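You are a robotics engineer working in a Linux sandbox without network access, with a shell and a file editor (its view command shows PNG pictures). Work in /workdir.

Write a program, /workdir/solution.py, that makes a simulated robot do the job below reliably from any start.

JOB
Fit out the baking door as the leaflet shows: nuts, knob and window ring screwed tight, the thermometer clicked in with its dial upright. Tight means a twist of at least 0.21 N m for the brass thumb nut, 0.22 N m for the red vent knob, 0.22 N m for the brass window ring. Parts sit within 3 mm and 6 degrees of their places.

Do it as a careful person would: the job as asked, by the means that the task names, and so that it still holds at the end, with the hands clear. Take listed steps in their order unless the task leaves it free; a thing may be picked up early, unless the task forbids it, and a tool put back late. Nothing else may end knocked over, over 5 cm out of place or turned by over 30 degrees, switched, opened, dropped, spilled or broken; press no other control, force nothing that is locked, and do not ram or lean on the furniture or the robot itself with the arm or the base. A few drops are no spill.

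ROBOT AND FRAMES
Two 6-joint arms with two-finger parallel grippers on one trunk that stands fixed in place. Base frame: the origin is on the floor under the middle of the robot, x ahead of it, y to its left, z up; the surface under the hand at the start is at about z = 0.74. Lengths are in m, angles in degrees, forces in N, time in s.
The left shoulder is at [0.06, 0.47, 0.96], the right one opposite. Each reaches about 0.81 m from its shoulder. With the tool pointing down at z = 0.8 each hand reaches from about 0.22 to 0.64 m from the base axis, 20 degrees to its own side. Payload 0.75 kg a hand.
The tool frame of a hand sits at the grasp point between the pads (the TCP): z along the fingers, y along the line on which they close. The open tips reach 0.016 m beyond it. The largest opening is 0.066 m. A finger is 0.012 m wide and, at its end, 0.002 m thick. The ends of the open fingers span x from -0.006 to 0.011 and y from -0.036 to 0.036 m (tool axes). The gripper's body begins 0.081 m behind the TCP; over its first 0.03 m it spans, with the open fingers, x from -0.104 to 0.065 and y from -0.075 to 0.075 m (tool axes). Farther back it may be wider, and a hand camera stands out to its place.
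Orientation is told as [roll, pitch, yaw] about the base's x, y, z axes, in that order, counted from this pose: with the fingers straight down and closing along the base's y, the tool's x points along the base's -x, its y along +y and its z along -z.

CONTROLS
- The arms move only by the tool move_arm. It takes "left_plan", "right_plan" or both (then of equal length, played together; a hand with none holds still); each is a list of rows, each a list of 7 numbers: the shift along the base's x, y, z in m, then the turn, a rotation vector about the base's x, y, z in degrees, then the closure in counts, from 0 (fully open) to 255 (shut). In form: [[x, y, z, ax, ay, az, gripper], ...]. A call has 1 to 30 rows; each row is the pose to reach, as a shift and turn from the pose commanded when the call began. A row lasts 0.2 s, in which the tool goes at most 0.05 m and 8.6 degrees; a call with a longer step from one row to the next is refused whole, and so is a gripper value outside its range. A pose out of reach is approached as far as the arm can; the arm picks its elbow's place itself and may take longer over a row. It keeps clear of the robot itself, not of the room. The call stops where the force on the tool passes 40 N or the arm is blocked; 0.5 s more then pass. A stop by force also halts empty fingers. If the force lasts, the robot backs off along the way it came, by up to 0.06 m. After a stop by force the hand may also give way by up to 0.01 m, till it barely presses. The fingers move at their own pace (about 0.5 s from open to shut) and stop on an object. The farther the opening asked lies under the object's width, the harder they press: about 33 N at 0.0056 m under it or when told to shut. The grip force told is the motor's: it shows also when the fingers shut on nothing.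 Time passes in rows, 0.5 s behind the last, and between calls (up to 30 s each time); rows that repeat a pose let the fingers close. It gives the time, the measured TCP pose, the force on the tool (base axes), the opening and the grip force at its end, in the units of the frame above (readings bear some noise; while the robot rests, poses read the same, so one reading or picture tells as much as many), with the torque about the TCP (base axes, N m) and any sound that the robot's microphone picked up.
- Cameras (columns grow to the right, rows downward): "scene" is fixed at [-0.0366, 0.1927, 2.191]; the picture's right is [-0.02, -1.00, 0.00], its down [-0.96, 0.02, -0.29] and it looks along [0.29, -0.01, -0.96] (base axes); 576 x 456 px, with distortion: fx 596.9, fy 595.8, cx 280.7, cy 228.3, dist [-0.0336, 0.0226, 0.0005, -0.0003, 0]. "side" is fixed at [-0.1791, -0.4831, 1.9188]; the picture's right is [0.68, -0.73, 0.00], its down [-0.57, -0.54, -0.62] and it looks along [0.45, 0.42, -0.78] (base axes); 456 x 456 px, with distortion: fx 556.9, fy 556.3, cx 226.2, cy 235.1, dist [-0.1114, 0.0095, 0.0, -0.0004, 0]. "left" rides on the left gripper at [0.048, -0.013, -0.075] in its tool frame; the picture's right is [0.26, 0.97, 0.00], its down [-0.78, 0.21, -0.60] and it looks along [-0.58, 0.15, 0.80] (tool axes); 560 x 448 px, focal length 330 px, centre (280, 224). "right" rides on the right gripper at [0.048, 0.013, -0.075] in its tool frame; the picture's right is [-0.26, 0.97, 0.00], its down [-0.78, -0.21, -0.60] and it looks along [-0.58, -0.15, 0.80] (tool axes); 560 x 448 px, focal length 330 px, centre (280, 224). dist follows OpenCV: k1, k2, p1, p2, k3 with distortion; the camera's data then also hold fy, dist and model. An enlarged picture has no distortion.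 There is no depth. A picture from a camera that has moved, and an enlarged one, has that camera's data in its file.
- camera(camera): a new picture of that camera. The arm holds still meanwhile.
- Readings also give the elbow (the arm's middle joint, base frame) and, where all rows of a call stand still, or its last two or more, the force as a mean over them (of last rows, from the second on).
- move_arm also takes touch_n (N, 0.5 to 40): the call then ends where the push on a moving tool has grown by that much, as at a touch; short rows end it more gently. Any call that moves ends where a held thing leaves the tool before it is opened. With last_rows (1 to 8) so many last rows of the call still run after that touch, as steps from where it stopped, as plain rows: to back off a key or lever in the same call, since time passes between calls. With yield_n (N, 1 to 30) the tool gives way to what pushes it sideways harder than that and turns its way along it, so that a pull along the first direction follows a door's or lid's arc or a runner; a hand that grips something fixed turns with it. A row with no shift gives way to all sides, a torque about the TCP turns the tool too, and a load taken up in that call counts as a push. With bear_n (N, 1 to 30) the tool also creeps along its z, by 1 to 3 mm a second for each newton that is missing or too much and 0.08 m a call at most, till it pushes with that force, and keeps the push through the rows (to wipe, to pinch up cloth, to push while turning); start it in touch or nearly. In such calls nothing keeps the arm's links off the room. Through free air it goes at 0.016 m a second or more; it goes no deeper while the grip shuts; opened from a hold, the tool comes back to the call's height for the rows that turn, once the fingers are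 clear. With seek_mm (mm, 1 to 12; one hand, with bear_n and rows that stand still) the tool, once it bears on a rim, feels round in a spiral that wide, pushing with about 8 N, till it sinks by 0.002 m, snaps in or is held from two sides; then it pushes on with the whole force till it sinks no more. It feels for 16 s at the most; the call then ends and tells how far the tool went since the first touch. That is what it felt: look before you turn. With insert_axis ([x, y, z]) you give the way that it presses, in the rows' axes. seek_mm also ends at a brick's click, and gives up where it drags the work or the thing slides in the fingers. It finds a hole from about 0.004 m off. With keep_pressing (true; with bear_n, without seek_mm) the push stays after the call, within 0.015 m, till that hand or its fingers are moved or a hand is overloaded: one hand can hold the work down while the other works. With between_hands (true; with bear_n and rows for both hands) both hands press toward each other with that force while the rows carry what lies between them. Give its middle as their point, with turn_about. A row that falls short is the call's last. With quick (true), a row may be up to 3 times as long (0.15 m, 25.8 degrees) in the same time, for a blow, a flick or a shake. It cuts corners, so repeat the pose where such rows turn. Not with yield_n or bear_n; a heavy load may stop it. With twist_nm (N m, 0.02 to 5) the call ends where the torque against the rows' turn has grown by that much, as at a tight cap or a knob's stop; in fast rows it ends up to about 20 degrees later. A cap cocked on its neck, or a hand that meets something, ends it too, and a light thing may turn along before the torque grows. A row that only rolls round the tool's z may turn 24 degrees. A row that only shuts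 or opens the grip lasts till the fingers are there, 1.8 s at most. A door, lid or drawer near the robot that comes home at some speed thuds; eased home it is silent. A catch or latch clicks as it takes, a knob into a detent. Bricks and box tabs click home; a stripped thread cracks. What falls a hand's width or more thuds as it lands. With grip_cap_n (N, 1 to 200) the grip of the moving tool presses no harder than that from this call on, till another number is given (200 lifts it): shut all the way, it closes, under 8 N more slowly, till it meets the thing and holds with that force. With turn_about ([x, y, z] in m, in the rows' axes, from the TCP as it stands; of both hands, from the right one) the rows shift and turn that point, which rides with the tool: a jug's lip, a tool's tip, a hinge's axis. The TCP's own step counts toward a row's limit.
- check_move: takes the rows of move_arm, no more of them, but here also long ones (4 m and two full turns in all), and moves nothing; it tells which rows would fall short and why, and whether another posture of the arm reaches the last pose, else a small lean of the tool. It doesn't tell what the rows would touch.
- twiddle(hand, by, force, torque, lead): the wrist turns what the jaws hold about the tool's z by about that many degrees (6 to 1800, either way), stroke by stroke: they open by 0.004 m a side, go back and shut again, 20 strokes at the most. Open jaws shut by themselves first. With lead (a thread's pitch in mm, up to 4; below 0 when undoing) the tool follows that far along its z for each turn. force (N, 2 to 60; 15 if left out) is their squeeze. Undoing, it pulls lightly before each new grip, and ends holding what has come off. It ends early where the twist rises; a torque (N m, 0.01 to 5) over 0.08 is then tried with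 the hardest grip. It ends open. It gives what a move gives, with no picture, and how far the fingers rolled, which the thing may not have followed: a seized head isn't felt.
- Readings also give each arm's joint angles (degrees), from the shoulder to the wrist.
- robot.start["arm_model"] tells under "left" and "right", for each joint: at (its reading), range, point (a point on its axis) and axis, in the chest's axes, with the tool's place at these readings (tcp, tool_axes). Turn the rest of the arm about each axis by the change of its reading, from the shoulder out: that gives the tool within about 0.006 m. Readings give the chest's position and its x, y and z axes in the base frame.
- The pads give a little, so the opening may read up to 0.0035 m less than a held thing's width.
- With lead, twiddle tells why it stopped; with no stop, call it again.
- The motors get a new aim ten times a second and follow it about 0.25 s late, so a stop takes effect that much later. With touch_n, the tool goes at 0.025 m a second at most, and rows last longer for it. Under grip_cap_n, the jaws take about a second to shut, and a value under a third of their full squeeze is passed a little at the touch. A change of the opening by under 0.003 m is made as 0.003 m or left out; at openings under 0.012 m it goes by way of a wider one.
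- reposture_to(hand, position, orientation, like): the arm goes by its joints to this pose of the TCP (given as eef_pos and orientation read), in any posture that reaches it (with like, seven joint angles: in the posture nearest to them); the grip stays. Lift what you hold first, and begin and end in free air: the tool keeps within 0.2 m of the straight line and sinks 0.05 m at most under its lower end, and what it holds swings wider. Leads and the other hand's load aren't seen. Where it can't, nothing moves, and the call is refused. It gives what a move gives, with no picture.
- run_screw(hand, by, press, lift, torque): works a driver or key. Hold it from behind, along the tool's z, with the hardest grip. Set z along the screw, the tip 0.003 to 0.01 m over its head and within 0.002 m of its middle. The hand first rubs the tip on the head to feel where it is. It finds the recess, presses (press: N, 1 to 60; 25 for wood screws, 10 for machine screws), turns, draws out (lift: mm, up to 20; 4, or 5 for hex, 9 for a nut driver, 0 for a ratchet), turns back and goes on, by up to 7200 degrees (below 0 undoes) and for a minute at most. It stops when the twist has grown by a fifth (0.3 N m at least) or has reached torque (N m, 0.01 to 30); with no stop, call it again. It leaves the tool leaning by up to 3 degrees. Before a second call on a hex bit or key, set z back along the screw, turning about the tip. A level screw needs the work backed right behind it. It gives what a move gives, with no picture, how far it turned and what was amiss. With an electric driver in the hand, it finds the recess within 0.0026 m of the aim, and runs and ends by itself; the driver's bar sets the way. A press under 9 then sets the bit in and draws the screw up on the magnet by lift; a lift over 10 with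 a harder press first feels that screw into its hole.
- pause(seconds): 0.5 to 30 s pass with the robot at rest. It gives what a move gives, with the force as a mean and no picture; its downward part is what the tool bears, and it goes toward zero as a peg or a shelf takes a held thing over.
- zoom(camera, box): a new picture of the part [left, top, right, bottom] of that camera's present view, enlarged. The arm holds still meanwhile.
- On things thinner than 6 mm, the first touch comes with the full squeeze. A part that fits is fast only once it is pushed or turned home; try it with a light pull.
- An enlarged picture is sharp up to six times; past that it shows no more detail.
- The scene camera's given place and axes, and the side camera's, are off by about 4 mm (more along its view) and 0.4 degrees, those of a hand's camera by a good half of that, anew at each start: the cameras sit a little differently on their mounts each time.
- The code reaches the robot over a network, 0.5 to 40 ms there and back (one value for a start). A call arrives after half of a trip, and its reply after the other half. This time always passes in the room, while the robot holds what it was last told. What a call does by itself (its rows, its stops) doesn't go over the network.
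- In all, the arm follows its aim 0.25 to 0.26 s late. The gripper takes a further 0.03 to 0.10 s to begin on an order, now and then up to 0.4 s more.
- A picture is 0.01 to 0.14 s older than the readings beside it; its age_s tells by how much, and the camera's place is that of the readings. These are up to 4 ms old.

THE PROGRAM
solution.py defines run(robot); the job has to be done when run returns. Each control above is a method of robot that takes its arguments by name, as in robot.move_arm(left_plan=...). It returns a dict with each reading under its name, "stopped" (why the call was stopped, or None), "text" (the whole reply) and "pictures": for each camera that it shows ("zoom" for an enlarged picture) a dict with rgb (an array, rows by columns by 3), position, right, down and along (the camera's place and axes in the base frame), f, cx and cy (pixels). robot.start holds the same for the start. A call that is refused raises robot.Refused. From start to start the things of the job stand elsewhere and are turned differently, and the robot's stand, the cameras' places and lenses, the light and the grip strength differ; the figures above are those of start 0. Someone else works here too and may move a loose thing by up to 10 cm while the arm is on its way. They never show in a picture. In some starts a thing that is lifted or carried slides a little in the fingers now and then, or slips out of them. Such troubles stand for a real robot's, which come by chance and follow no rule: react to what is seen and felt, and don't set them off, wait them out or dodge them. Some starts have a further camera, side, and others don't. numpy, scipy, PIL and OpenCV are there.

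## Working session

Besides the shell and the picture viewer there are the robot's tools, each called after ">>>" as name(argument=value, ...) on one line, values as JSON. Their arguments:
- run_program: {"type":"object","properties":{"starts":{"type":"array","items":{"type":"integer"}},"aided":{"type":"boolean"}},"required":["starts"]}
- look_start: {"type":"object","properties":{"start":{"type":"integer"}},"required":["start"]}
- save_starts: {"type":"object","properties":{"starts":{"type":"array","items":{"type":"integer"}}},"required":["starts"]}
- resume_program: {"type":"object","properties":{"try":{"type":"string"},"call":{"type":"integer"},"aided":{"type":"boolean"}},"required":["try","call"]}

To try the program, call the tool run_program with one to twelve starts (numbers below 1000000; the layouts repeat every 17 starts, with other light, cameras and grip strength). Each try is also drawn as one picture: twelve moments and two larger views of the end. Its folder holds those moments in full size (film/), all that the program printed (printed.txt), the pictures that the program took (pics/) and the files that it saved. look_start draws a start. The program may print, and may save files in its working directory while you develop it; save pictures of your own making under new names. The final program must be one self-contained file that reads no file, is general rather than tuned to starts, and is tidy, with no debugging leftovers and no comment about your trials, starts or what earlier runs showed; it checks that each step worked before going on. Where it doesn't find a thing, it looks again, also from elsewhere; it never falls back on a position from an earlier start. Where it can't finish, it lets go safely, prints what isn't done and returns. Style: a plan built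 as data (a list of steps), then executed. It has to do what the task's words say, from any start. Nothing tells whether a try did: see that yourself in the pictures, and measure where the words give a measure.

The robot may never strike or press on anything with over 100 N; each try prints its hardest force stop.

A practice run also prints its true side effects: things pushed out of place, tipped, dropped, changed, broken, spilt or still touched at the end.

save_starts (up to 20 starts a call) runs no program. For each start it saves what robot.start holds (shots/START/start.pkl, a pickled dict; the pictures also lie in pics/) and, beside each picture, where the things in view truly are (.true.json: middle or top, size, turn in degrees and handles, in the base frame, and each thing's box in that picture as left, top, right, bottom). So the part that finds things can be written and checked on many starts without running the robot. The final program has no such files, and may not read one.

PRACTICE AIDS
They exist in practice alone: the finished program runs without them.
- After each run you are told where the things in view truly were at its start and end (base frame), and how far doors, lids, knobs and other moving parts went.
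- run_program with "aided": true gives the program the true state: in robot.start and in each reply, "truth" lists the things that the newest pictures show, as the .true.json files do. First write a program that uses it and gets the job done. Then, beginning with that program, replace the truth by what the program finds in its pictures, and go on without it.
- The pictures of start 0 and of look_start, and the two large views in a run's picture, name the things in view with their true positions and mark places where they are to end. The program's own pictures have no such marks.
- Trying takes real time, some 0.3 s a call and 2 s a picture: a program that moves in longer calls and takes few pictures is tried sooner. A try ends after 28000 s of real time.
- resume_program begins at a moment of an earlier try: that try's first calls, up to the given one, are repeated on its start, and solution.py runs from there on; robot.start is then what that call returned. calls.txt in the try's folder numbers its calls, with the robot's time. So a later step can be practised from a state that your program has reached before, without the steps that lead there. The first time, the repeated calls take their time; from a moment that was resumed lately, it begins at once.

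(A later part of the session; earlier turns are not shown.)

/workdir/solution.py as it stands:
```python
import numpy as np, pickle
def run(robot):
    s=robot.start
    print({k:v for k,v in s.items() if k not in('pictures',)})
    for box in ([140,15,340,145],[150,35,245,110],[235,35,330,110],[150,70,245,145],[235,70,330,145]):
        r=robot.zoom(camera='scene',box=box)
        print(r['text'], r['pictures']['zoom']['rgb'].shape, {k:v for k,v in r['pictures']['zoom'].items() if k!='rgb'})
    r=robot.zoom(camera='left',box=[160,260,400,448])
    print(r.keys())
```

View /workdir/pics/all0.png

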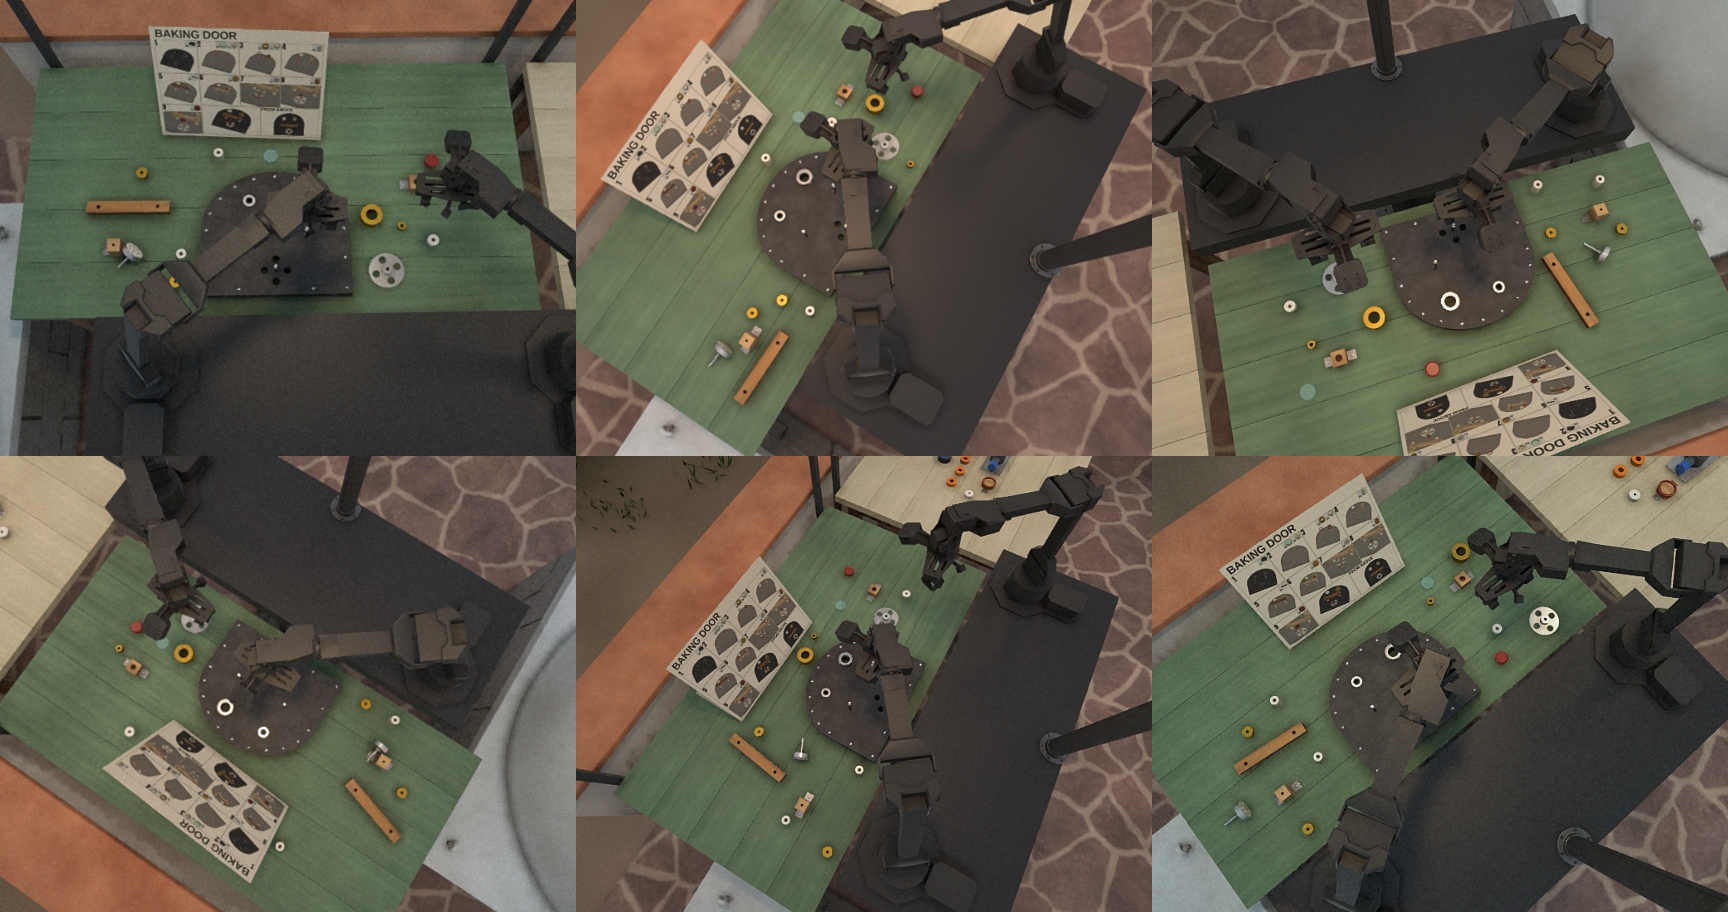

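View /workdir/pics/all1.png

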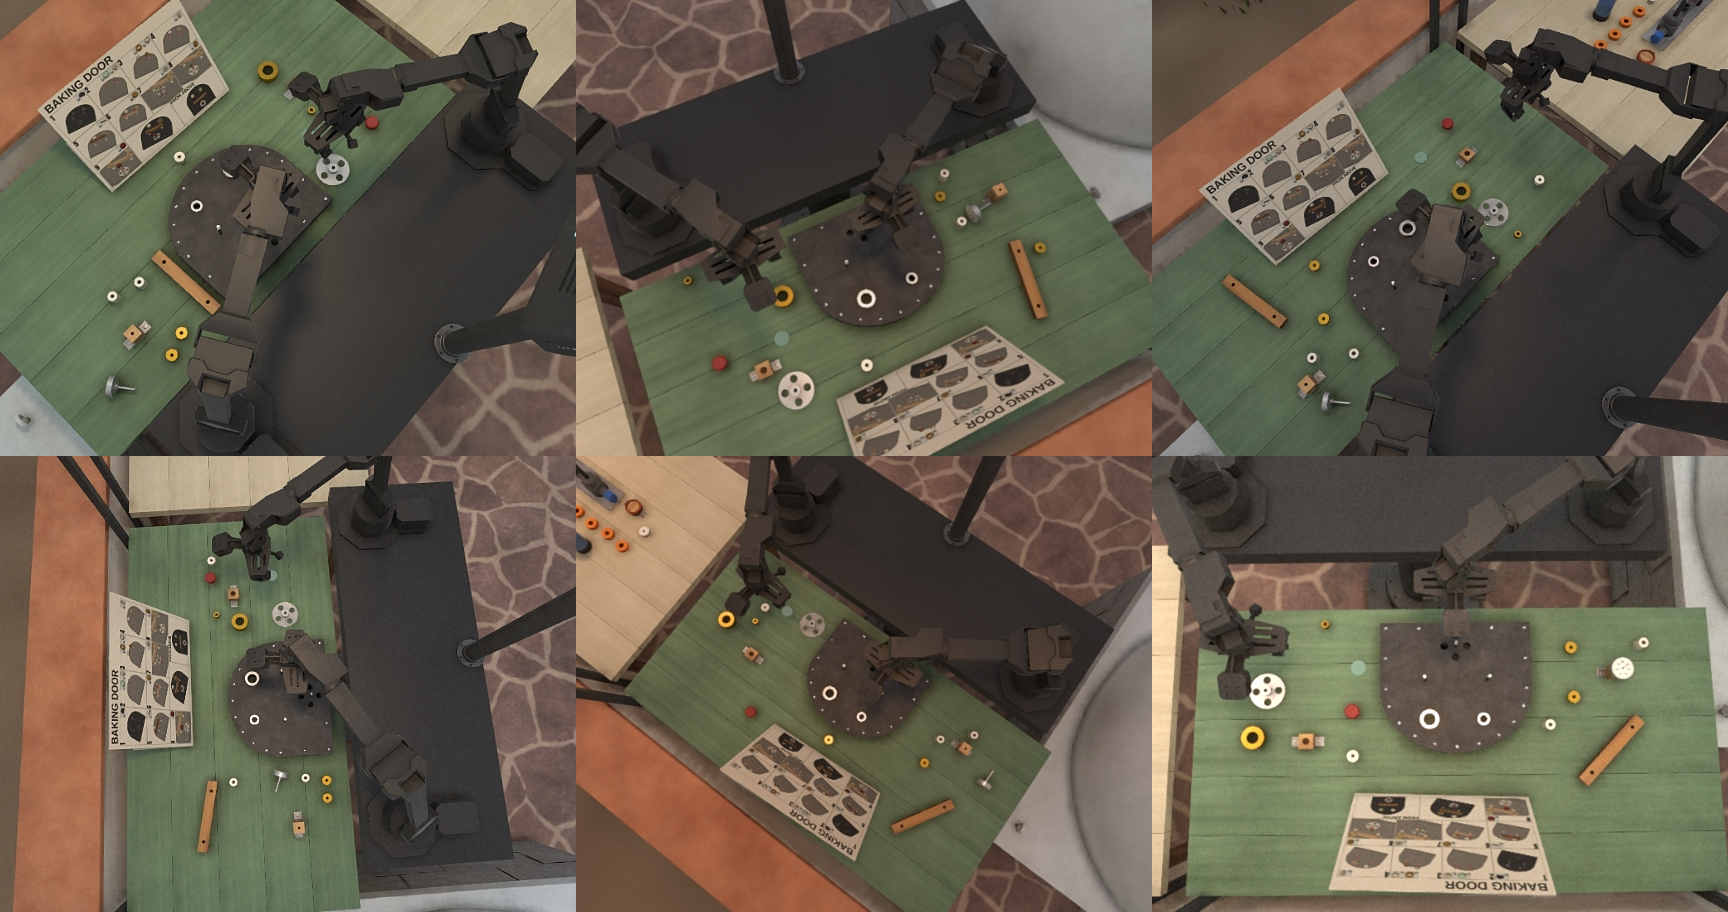

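View /workdir/pics/all2.png

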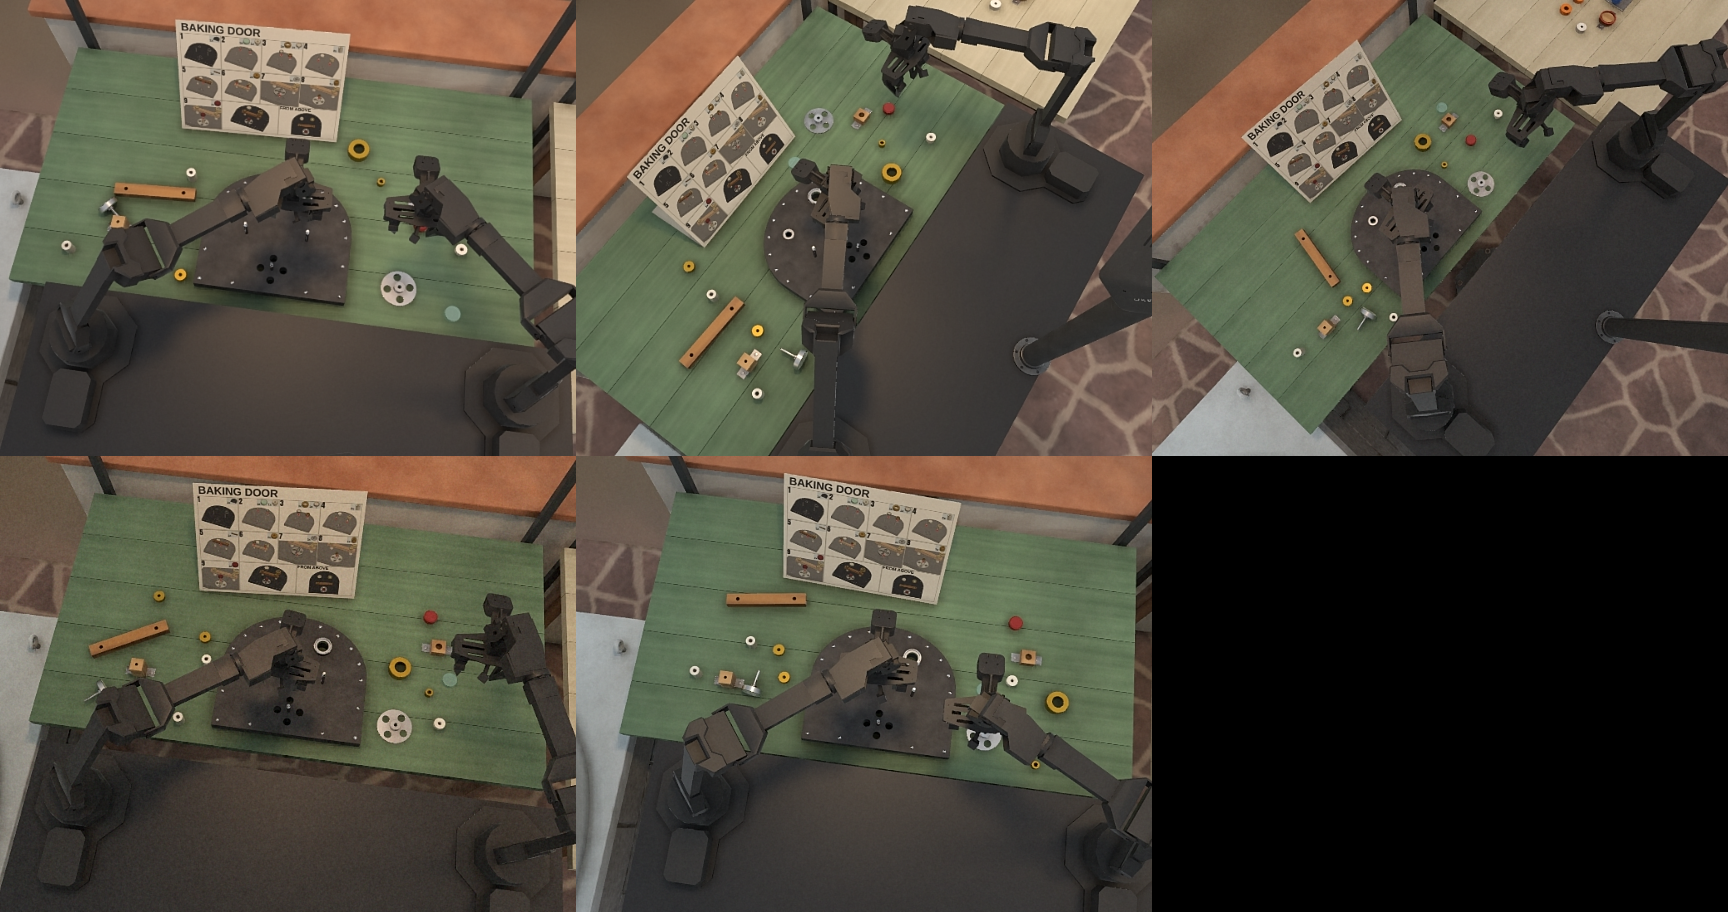

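```bash
cd /workdir; mkdir -p dev; cat > dev/base0.py <<'E'
import numpy as np, pickle, time
from scipy.spatial.transform import Rotation as Rot
R0=np.diag([-1.,1,-1])
def ori2R(o): return Rot.from_euler('xyz',o,degrees=True).as_matrix()@R0
LOG=[]
class Arm:
    def __init__(s,robot,h):
        s.robot=robot;s.h=h;s.r=robot.start
        s.p=np.array(s.r[h+'_eef_pos']);s.R=ori2R(s.r[h+'_orientation']);s.g=0
    def go(s,p,o=None,g=None,hold=1,step=0.04,**kw):
        p=np.array(p,float);R=s.R if o is None else ori2R(o)
        if g is not None:s.g=g
        d=p-s.p;w=Rot.from_matrix(R@s.R.T).as_rotvec(degrees=True)
        n=int(max(1,np.ceil(np.linalg.norm(d)/step),np.ceil(np.linalg.norm(w)/8)))
        rows=[[*map(float,d*k/n),*map(float,w*k/n),s.g] for k in list(range(1,n+1))+[n]*hold]
        t=time.time()
        r=s.robot.move_arm(**{s.h+'_plan':rows},**kw)
        s.r=r;s.p=p;s.R=R
        print(s.h,'go',p,o,'->',r[s.h+'_eef_pos'],r[s.h+'_orientation'],r[s.h+'_ft_force'],r[s.h+'_joint angles'],r['stopped'],list(r.get('pictures',{})),round(time.time()-t,1))
        return r
def proj(pic,P):
    d=np.array(P)-pic['position'];z=d@pic['along']
    return np.array([pic['cx']+pic['f']*(d@pic['right'])/z,pic['cy']+pic['f']*(d@pic['down'])/z])
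E
cat dev/base0.py > solution.py; cat >> solution.py <<'E'
def run(robot):
    L=Arm(robot,'left');R=Arm(robot,'right')
    T={}
    for t in robot.start['truth']:T.setdefault(t['name'],[]).append(t)
    r=R.go([0.3,-0.45,1.05],[0,0,0]);print(r['text']);print(r.keys())
    D=np.array(T['baking door'][0]['centre'])
    L.go([D[0]-0.16,D[1],1.0],[0,0,0]);robot.camera(camera='left')
    L.go([D[0]+0.03,D[1]-0.07,0.86],[0,0,0]);robot.camera(camera='left')
    L.go([D[0]+0.03,D[1]+0.07,0.86],[0,0,0]);robot.camera(camera='left')
    L.go([D[0]-0.06,D[1]+0.07,0.88],[0,0,0]);robot.camera(camera='left')
    L.go([D[0]-0.13,D[1],0.86],[0,0,0]);robot.camera(camera='left')
    c=np.array(T['oven thermometer'][0]['centre'])
    L.go([D[0]-0.13,D[1],0.92],[0,0,0])
    L.go([c[0],c[1],0.92],[0,0,0])
    L.go([c[0]-0.02,c[1],0.84],[0,0,0]);robot.camera(camera='left')
    L.go([0.25,0.75,1.05],[0,0,0])
    r=robot.camera(camera='scene');print(r['text']);print(r.keys());pic=r['pictures']['scene']
    def z(P,w):
        u=proj(pic,P);robot.zoom(camera='scene',box=[float(u[0]-w),float(u[1]-w*.79),float(u[0]+w),float(u[1]+w*.79)])
    z(D,100);z(c,48)
E
```

```text
(no output)
```

>>> run_program(starts=[11], aided=true)

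```text
start 11: the program ran to its end; ended at 18 s after 19 calls; force stops 0; side effects: none; picture: runs/003_start11/film.png
truly, at the start (base frame, m): long ceramic spacer middle [0.59, 0.315, 0.758], turned 167.0 degrees; long ceramic spacer middle [0.39, 0.555, 0.758], turned -75.0 degrees; wooden handle bar middle [0.652, 0.467, 0.751], turned -44.0 degrees; steel vent disc middle [0.499, -0.379, 0.749], turned 4.0 degrees; short brass collar middle [0.332, -0.236, 0.748], turned -123.0 degrees; round sight glass middle [0.444, -0.151, 0.746], turned -131.0 degrees; stepped ceramic bush middle [0.661, -0.16, 0.754], turned 170.0 degrees; brass thumb nut middle [0.521, 0.381, 0.748], turned -132.0 degrees; brass thumb nut middle [0.397, 0.38, 0.748], turned 59.0 degrees; red vent knob middle [0.553, -0.165, 0.75], turned -2.0 degrees; brass window ring middle [0.615, -0.405, 0.752], turned -112.0 degrees; oven thermometer middle [0.46, 0.485, 0.778], turned -90.0 degrees; baking door middle [0.495, 0.09, 0.791], turned -90.0 degrees
truly, at the end (base frame, m): long ceramic spacer middle [0.59, 0.315, 0.758], turned 167.0 degrees; long ceramic spacer middle [0.39, 0.555, 0.758], turned -75.0 degrees; wooden handle bar middle [0.652, 0.467, 0.751], turned -44.0 degrees; steel vent disc middle [0.499, -0.379, 0.749], turned 4.0 degrees; short brass collar middle [0.332, -0.236, 0.748], turned -123.0 degrees; round sight glass middle [0.444, -0.151, 0.746], turned -131.0 degrees; stepped ceramic bush middle [0.661, -0.16, 0.754], turned 170.0 degrees; brass thumb nut middle [0.521, 0.381, 0.748], turned -132.0 degrees; brass thumb nut middle [0.397, 0.38, 0.748], turned 59.0 degrees; red vent knob middle [0.553, -0.165, 0.75], turned -2.0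 degrees; brass window ring middle [0.615, -0.405, 0.752], turned -112.0 degrees; oven thermometer middle [0.46, 0.485, 0.778], turned -90.0 degrees
ue: [0.02, 0.12, -0.05]
left_grip_width: 0.0659
left_grip_force: 0.1
left_joint angles: [53.7, 25.6, 0.0, 66.6, 0.0, 88.6, 53.6]
left_elbow: [0.1679, 0.322, 1.205]
right_eef_pos: [0.304, -0.449, 1.052]
right_orientation: [0.3, 0.0, -0.1]
right_ft_force: [7.4, 1.8, 2.7]
right_torque: [-0.06, -0.22, 0.01]
right_grip_width: 0.0659
right_grip_force: 0.1
right_joint angles: [4.7, -21.6, 0.0, 113.4, 0.3, 88.2, 4.7]
right_elbow: [0.005, -0.4748, 1.261]
right joints allow a turn about the tool's z of: [170.0, -180.0]
chest position: [0.0, -0.0, 0.9602]
chest axes: [[1.0, 0.0, 0.0], [0.0, 1.0, 0.0], [0.0, 0.0, 1.0]]
dict_keys(['stopped', 'text', 'time', 'left_eef_pos', 'left_orientation', 'left_ft_force', 'left_torque', 'left_grip_width', 'left_grip_force', 'left_joint angles', 'left_elbow', 'right_eef_pos', 'right_orientation', 'right_ft_force', 'right_torque', 'right_grip_width', 'right_grip_force', 'right_joint angles', 'right_elbow', "right joints allow a turn about the tool's z of", 'chest position', 'chest axes', 'truth', 'pictures'])
left go [0.335 0.09  1.   ] [0, 0, 0] -> [0.3373, 0.0887, 0.9894] [1.1, 0.8, 0.0] [9.1, -12.7, 2.9] [54.0, 24.1, 0.0, 69.8, 0.0, 87.4, 53.9] None [] 2.6
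left go [0.525 0.02  0.86 ] [0, 0, 0] -> [0.4638, 0.0433, 0.9057] [0.0, 0.0, 0.0] [-6.9, 6.8, -0.2] [46.6, 62.1, 0.0, 16.9, 0.0, 101.1, 46.5] None [] 3.3
left go [0.525 0.16  0.86 ] [0, 0, 0] -> [0.4638, 0.1821, 0.8908] [0.7, 1.3, 0.0] [12.6, -9.1, -1.0] [35.4, 33.2, 0.0, 73.8, 0.3, 74.5, 35.3] None [] 4.1
left go [0.435 0.16  0.88 ] [0, 0, 0] -> [0.3767, 0.1826, 0.9162] [0.6, 1.0, 0.1] [9.4, -7.7, -1.0] [42.1, 18.6, 0.0, 92.7, 0.3, 69.8, 42.0] None [] 3.6
left go [0.365 0.09  0.86 ] [0, 0, 0] -> [0.3053, 0.1153, 0.9088] [-0.6, -0.5, 0.1] [-2.6, 2.9, 1.4] [55.3, 18.6, 0.0, 94.2, 0.0, 66.4, 55.3] None [] 2.6
left go [0.365 0.09  0.92 ] [0, 0, 0] -> [0.3055, 0.1161, 0.9514] [1.3, 0.8, 0.1] [0.9, 0.3, -5.0] [55.3, 17.3, 0.0, 87.7, -0.1, 76.5, 55.4] None [] 2.2
left go [0.46  0.485 0.92 ] [0, 0, 0] -> [0.3977, 0.5062, 0.9711] [-1.0, -0.4, 0.0] [-8.6, -1.3, -3.9] [-6.8, -1.3, 0.0, 108.9, 1.1, 72.2, -7.2] None [] 6.3
left go [0.44  0.485 0.84 ] [0, 0, 0] -> [0.3815, 0.5072, 0.8953] [-1.0, -0.9, -0.1] [0.9, -0.8, 3.8] [-7.3, 1.8, 0.0, 121.1, 1.3, 56.4, -8.1] None [] 3.7
left go [0.25 0.75 1.05] [0, 0, 0] -> [0.1901, 0.7702, 1.1] [-1.6, -0.7, 0.0] [-2.0, -7.6, -6.5] [-67.3, -4.9, 0.0, 88.1, 1.2, 98.1, -67.2] None [] 6.4
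taken
dict_keys(['stopped', 'text', 'taken', 'truth', 'pictures'])
```

```bash
cd /workdir; cat > dev/mont.py <<'E'
import sys
from PIL import Image
out=sys.argv[1];cols=int(sys.argv[2]);sc=float(sys.argv[3]);fs=sys.argv[4:]
ims=[Image.open(f).convert('RGB') for f in fs]
w=max(i.width for i in ims);h=max(i.height for i in ims)
W=Image.new('RGB',(w*cols,h*((len(ims)+cols-1)//cols)))
for i,m in enumerate(ims):W.paste(m,((i%cols)*w,(i//cols)*h))
if sc!=1:W=W.resize((int(W.width*sc),int(W.height*sc)),Image.LANCZOS)
W.save(out)
E
ls runs/003_start11/pics/*.png; python3 dev/mont.py pics/m.png 3 1 $(ls runs/003_start11/pics/*.png | grep -v 000_ | grep -v true)
```

```text
runs/003_start11/pics/000_left.png
runs/003_start11/pics/000_right.png
runs/003_start11/pics/000_scene.png
runs/003_start11/pics/000_side.png
runs/003_start11/pics/003_left.png
runs/003_start11/pics/005_left.png
runs/003_start11/pics/008_left.png
runs/003_start11/pics/010_left.png
runs/003_start11/pics/012_left.png
runs/003_start11/pics/017_left.png
runs/003_start11/pics/019_scene.png
runs/003_start11/pics/020_zoom.png
runs/003_start11/pics/021_zoom.png
```

View /workdir/pics/m.png

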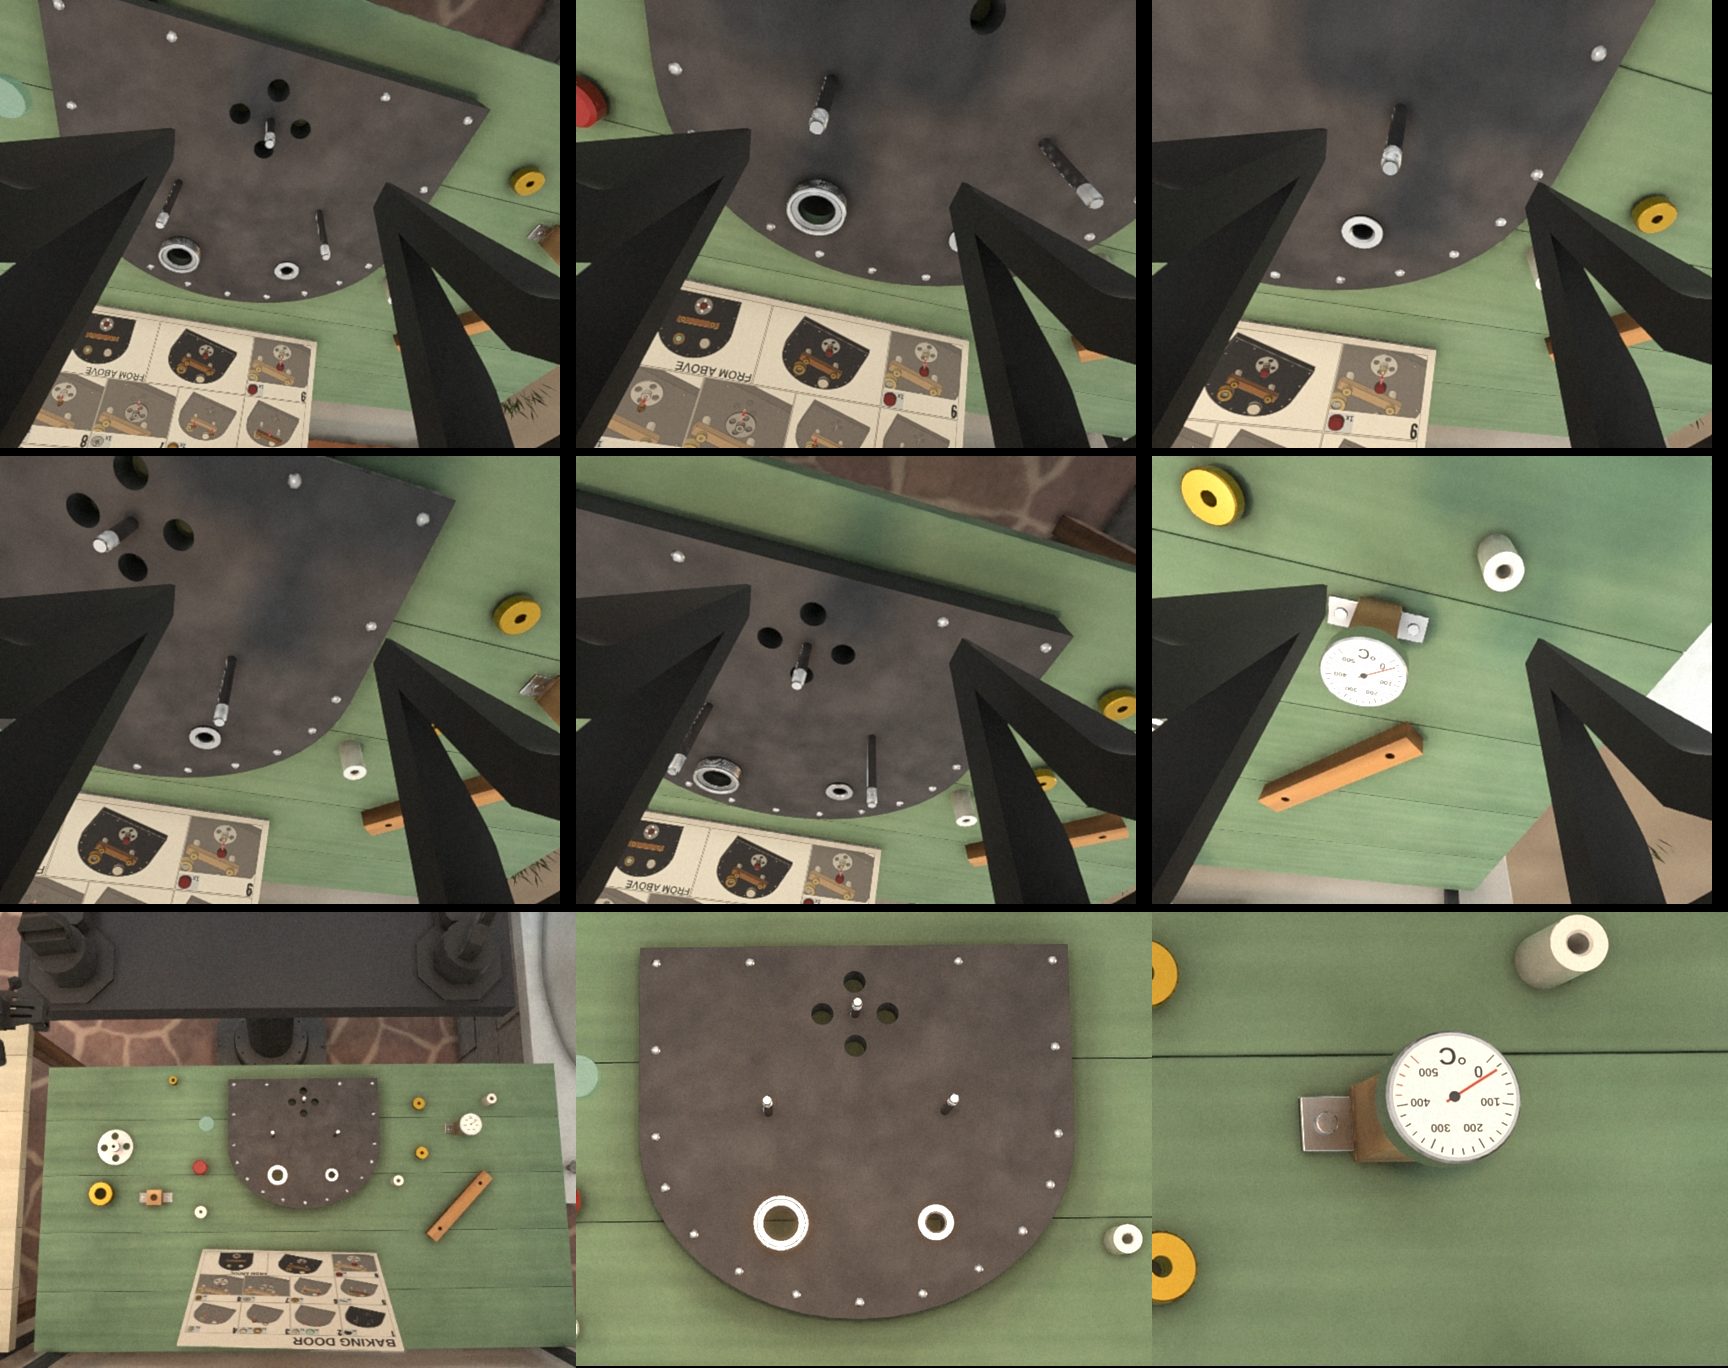

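```bash
cd /workdir; cat runs/003_start11/calls.txt | cut -c1-200 | head -8
python3 - <<'E'
import pickle,numpy as np
np.set_printoptions(precision=4,suppress=True)
for s in (0,5,11):
  st=pickle.load(open(f'/workdir/shots/{s}/start.pkl','rb'))
  for h in('left','right'):
    m=st['arm_model'][h];P=np.array(m['point'])
    print(s,h,m['at'],np.linalg.norm(P[3]-P[1]),np.linalg.norm(P[5]-P[3]),np.linalg.norm(np.array(m['tcp'])-P[5]),P[1])
    p=st['pictures'][h]
    from scipy.spatial.transform import Rotation as Rot
    R=Rot.from_euler('xyz',st[h+'_orientation'],degrees=True).as_matrix()@np.diag([-1.,1,-1])
    print('   cam',R.T@(p['position']-st[h+'_eef_pos']),R.T@p['right'],R.T@p['down'],R.T@p['along'],p['f'],p['rgb'].shape, np.abs(R-np.array(m['tool_axes']).T).max())
E
```

```text
1 2.0 s move_arm
2 3.0 s move_arm
3 3.0 s camera
4 4.6 s move_arm
5 4.6 s camera
6 6.4 s move_arm
7 6.5 s camera
8 7.8 s move_arm
0 left [51.49, 14.67, 0.0, 73.79, -0.03, 92.24, 51.38] 0.3058144862494254 0.3000109831322847 0.19971394543196025 [0.06 0.47 0.  ]
   cam [ 0.0473 -0.0121 -0.0744] [0.2573 0.9663 0.0008] [-0.7753  0.2069 -0.5968] [-0.5769  0.1529  0.8023] 329.6 (448, 560, 3) 0.0006839520903494135
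0 right [43.06, 17.26, 0.0, 79.78, 0.07, 83.79, 42.8] 0.3058384540897367 0.30005814436538797 0.19972228218203397 [ 0.06 -0.47  0.  ]
   cam [ 0.0477  0.0126 -0.0755] [-0.2558  0.9668  0.0007] [-0.7759 -0.2048 -0.5968] [-0.5768 -0.1531  0.8025] 329.6 (448, 560, 3) 0.0004739429831043217
5 left [61.8, 25.8, 0.0, 55.52, 0.07, 99.48, 61.64] 0.30584952182404995 0.300063476617865 0.19972005407569865 [0.06 0.47 0.  ]
   cam [ 0.0477 -0.0122 -0.0742] [0.2555 0.9668 0.0009] [-0.7757  0.2056 -0.5967] [-0.5771  0.1518  0.8024] 329.6 (448, 560, 3) 0.0005291659099830748
5 right [40.24, 6.4, 0.0, 91.04, -0.01, 83.19, 40.11] 0.3058541809424877 0.30003448135172733 0.19981131099114482 [ 0.06 -0.47  0.  ]
   cam [ 0.0474  0.0129 -0.0757] [-0.2562  0.9666  0.0003] [-0.7758 -0.2055 -0.5965] [-0.5766 -0.1531  0.8025] 329.6 (448, 560, 3) 0.0005311050548607891
11 left [53.68, 25.56, 0.0, 66.65, 0.06, 88.59, 53.6] 0.3058333206176201 0.2999345761995439 0.1998182674331854 [0.06 0.47 0.  ]
   cam [ 0.0482 -0.0127 -0.0745] [0.2563 0.9666 0.0011] [-0.7749  0.2062 -0.5976] [-0.5778  0.1522  0.8019] 329.6 (448, 560, 3) 0.0006086176041782727
11 right [23.74, 12.67, 0.0, 82.03, 0.14, 86.01, 23.58] 0.30581976718322185 0.29997338215248365 0.19971387032452204 [ 0.06 -0.47  0.  ]
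   cam [ 0.0478  0.0128 -0.0752] [-0.2552  0.9669  0.0012] [-0.7749 -0.2038 -0.5985] [-0.5784 -0.1536  0.8012] 329.6 (448, 560, 3) 0.0008548018885502606
```

```bash
cd /workdir; cat > dev/base0.py <<'E'
import numpy as np, pickle, time
from scipy.spatial.transform import Rotation as Rot
np.set_printoptions(precision=4,suppress=True,linewidth=200)
R0=np.diag([-1.,1,-1])
SH={'left':np.array([.06,.47,.96]),'right':np.array([.06,-.47,.96])}
def ori2R(o): return Rot.from_euler('xyz',o,degrees=True).as_matrix()@R0
def Rz(a): return Rot.from_euler('z',a,degrees=True).as_matrix()
def Ry(a): return Rot.from_euler('y',a,degrees=True).as_matrix()
def Rx(a): return Rot.from_euler('x',a,degrees=True).as_matrix()
def tool(yaw,lean=0,roll=0): return Rz(yaw)@Ry(-lean)@Rx(roll)@R0
def q6(h,q):
    s=-1 if h=='left' else 1
    return np.array([s*q[0],q[1],q[3],s*q[4],q[5],s*q[6]])
def fk(h,q):
    R=Rz(q[0])@Ry(q[1]);e=SH[h]+R@[.06,0,.3];R=R@Ry(q[2]);w=e+R@[0,0,.3]
    R=R@Rz(q[3])@Ry(q[4])@Rz(q[5]);return w+R@[0,0,.1997],R
def wd(h,p,R): return np.linalg.norm(p-R@[0,0,.1997]-SH[h])
def az(h,p): return np.degrees(np.arctan2(p[1]-SH[h][1],p[0]-SH[h][0]))
LOG=[]
class Arm:
    def __init__(s,robot,h):
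        s.robot=robot;s.h=h;s.r=robot.start
        s.p=np.array(s.r[h+'_eef_pos']);s.R=ori2R(s.r[h+'_orientation']);s.g=0
    def go(s,p,R=None,g=None,hold=1,step=0.045,quiet=False,**kw):
        p=np.array(p,float);R=s.R if R is None else R
        if wd(s.h,p,R)>0.598: print('SKIP',p,wd(s.h,p,R));return None
        if g is not None:s.g=g
        d=p-s.p;w=Rot.from_matrix(R@s.R.T).as_rotvec(degrees=True)
        n=int(max(1,np.ceil(np.linalg.norm(d)/step),np.ceil(np.linalg.norm(w)/8.4)))
        rows=[[*map(float,d*k/n),*map(float,w*k/n),s.g] for k in list(range(1,n+1))+[n]*hold]
        r=s.robot.move_arm(**{s.h+'_plan':rows},**kw)
        s.r=r;s.p=p;s.R=R
        e=Rot.from_matrix(ori2R(r[s.h+'_orientation'])@R.T).as_rotvec(degrees=True)
        if not quiet:print(s.h,'go',p,'err',np.round((r[s.h+'_eef_pos']-p)*1e3,1),e.round(1),r[s.h+'_ft_force'],r[s.h+'_joint angles'],r['stopped'],r[s.h+'_grip_width'],r['text'].split('time:')[0])
        return r
    def pic(s,tag,box=None,cam=None):
        cam=cam or s.h
        r=s.robot.camera(camera=cam) if box is None else s.robot.zoom(camera=cam,box=[float(b) for b in box])
        p=r['pictures'][cam if box is None else 'zoom']
        LOG.append(dict(tag=tag,h=s.h,cam=cam,pic=p,r={k:v for k,v in s.r.items() if k not in('pictures','truth')},cmd=(s.p.copy(),s.R.copy()),truth=r.get('truth')))
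        return p
def proj(pic,P):
    d=np.array(P)-pic['position'];z=d@pic['along']
    return np.stack([pic['cx']+pic['f']*(d@pic['right'])/z,pic['cy']+pic['f']*(d@pic['down'])/z],-1)
E
cat dev/base0.py > solution.py; cat >> solution.py <<'E'
def run(robot):
    L=Arm(robot,'left');R=Arm(robot,'right')
    T={}
    for t in robot.start['truth']:T.setdefault(t['name'],[]).append(t)
    D=np.array(T['baking door'][0]['centre'])
    park={'left':[0.3,0.62,1.02],'right':[0.3,-0.62,1.02]}
    R.go(park['right'],tool(0));L.go(park['left'],tool(0))
    pic=L.pic('scene',cam='scene')
    u=proj(pic,D);w=pic['f']*0.17
    L.pic('scenez',cam='scene',box=[u[0]-w,u[1]-w*.79,u[0]+w,u[1]+w*.79])
    if 'side' in robot.start['pictures']:
        pic=robot.start['pictures']['side'];u=proj(pic,D);w=pic['f']*0.15
        L.pic('sidez',cam='side',box=[u[0]-w,u[1]-w,u[0]+w,u[1]+w])
    rng=np.random.default_rng(int(D[1]*1000+pic['f']))
    for A in (L,R):
        n=0
        while n<16:
            yaw=az(A.h,D)+rng.uniform(-90,90);lean=rng.choice([0,0,0,15,30]);z=rng.uniform(.9,1.0)
            if lean: yaw=az(A.h,D)+rng.uniform(-30,30)
            Rr=tool(yaw,lean)
            aim=np.r_[D[:2]+rng.uniform(-.06,.06,2),.77]
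            al=Rr@[-.58,0,.8];p=aim-al*(z-.77)/-al[2]
            if wd(A.h,p,Rr)>.59 or wd(A.h,p,Rr)<.25:continue
            A.go(p,Rr);A.pic('door');n+=1
        A.go(park[A.h],tool(0))
    pickle.dump(LOG,open('log.pkl','wb'))
E
```

```text
(no output)
```

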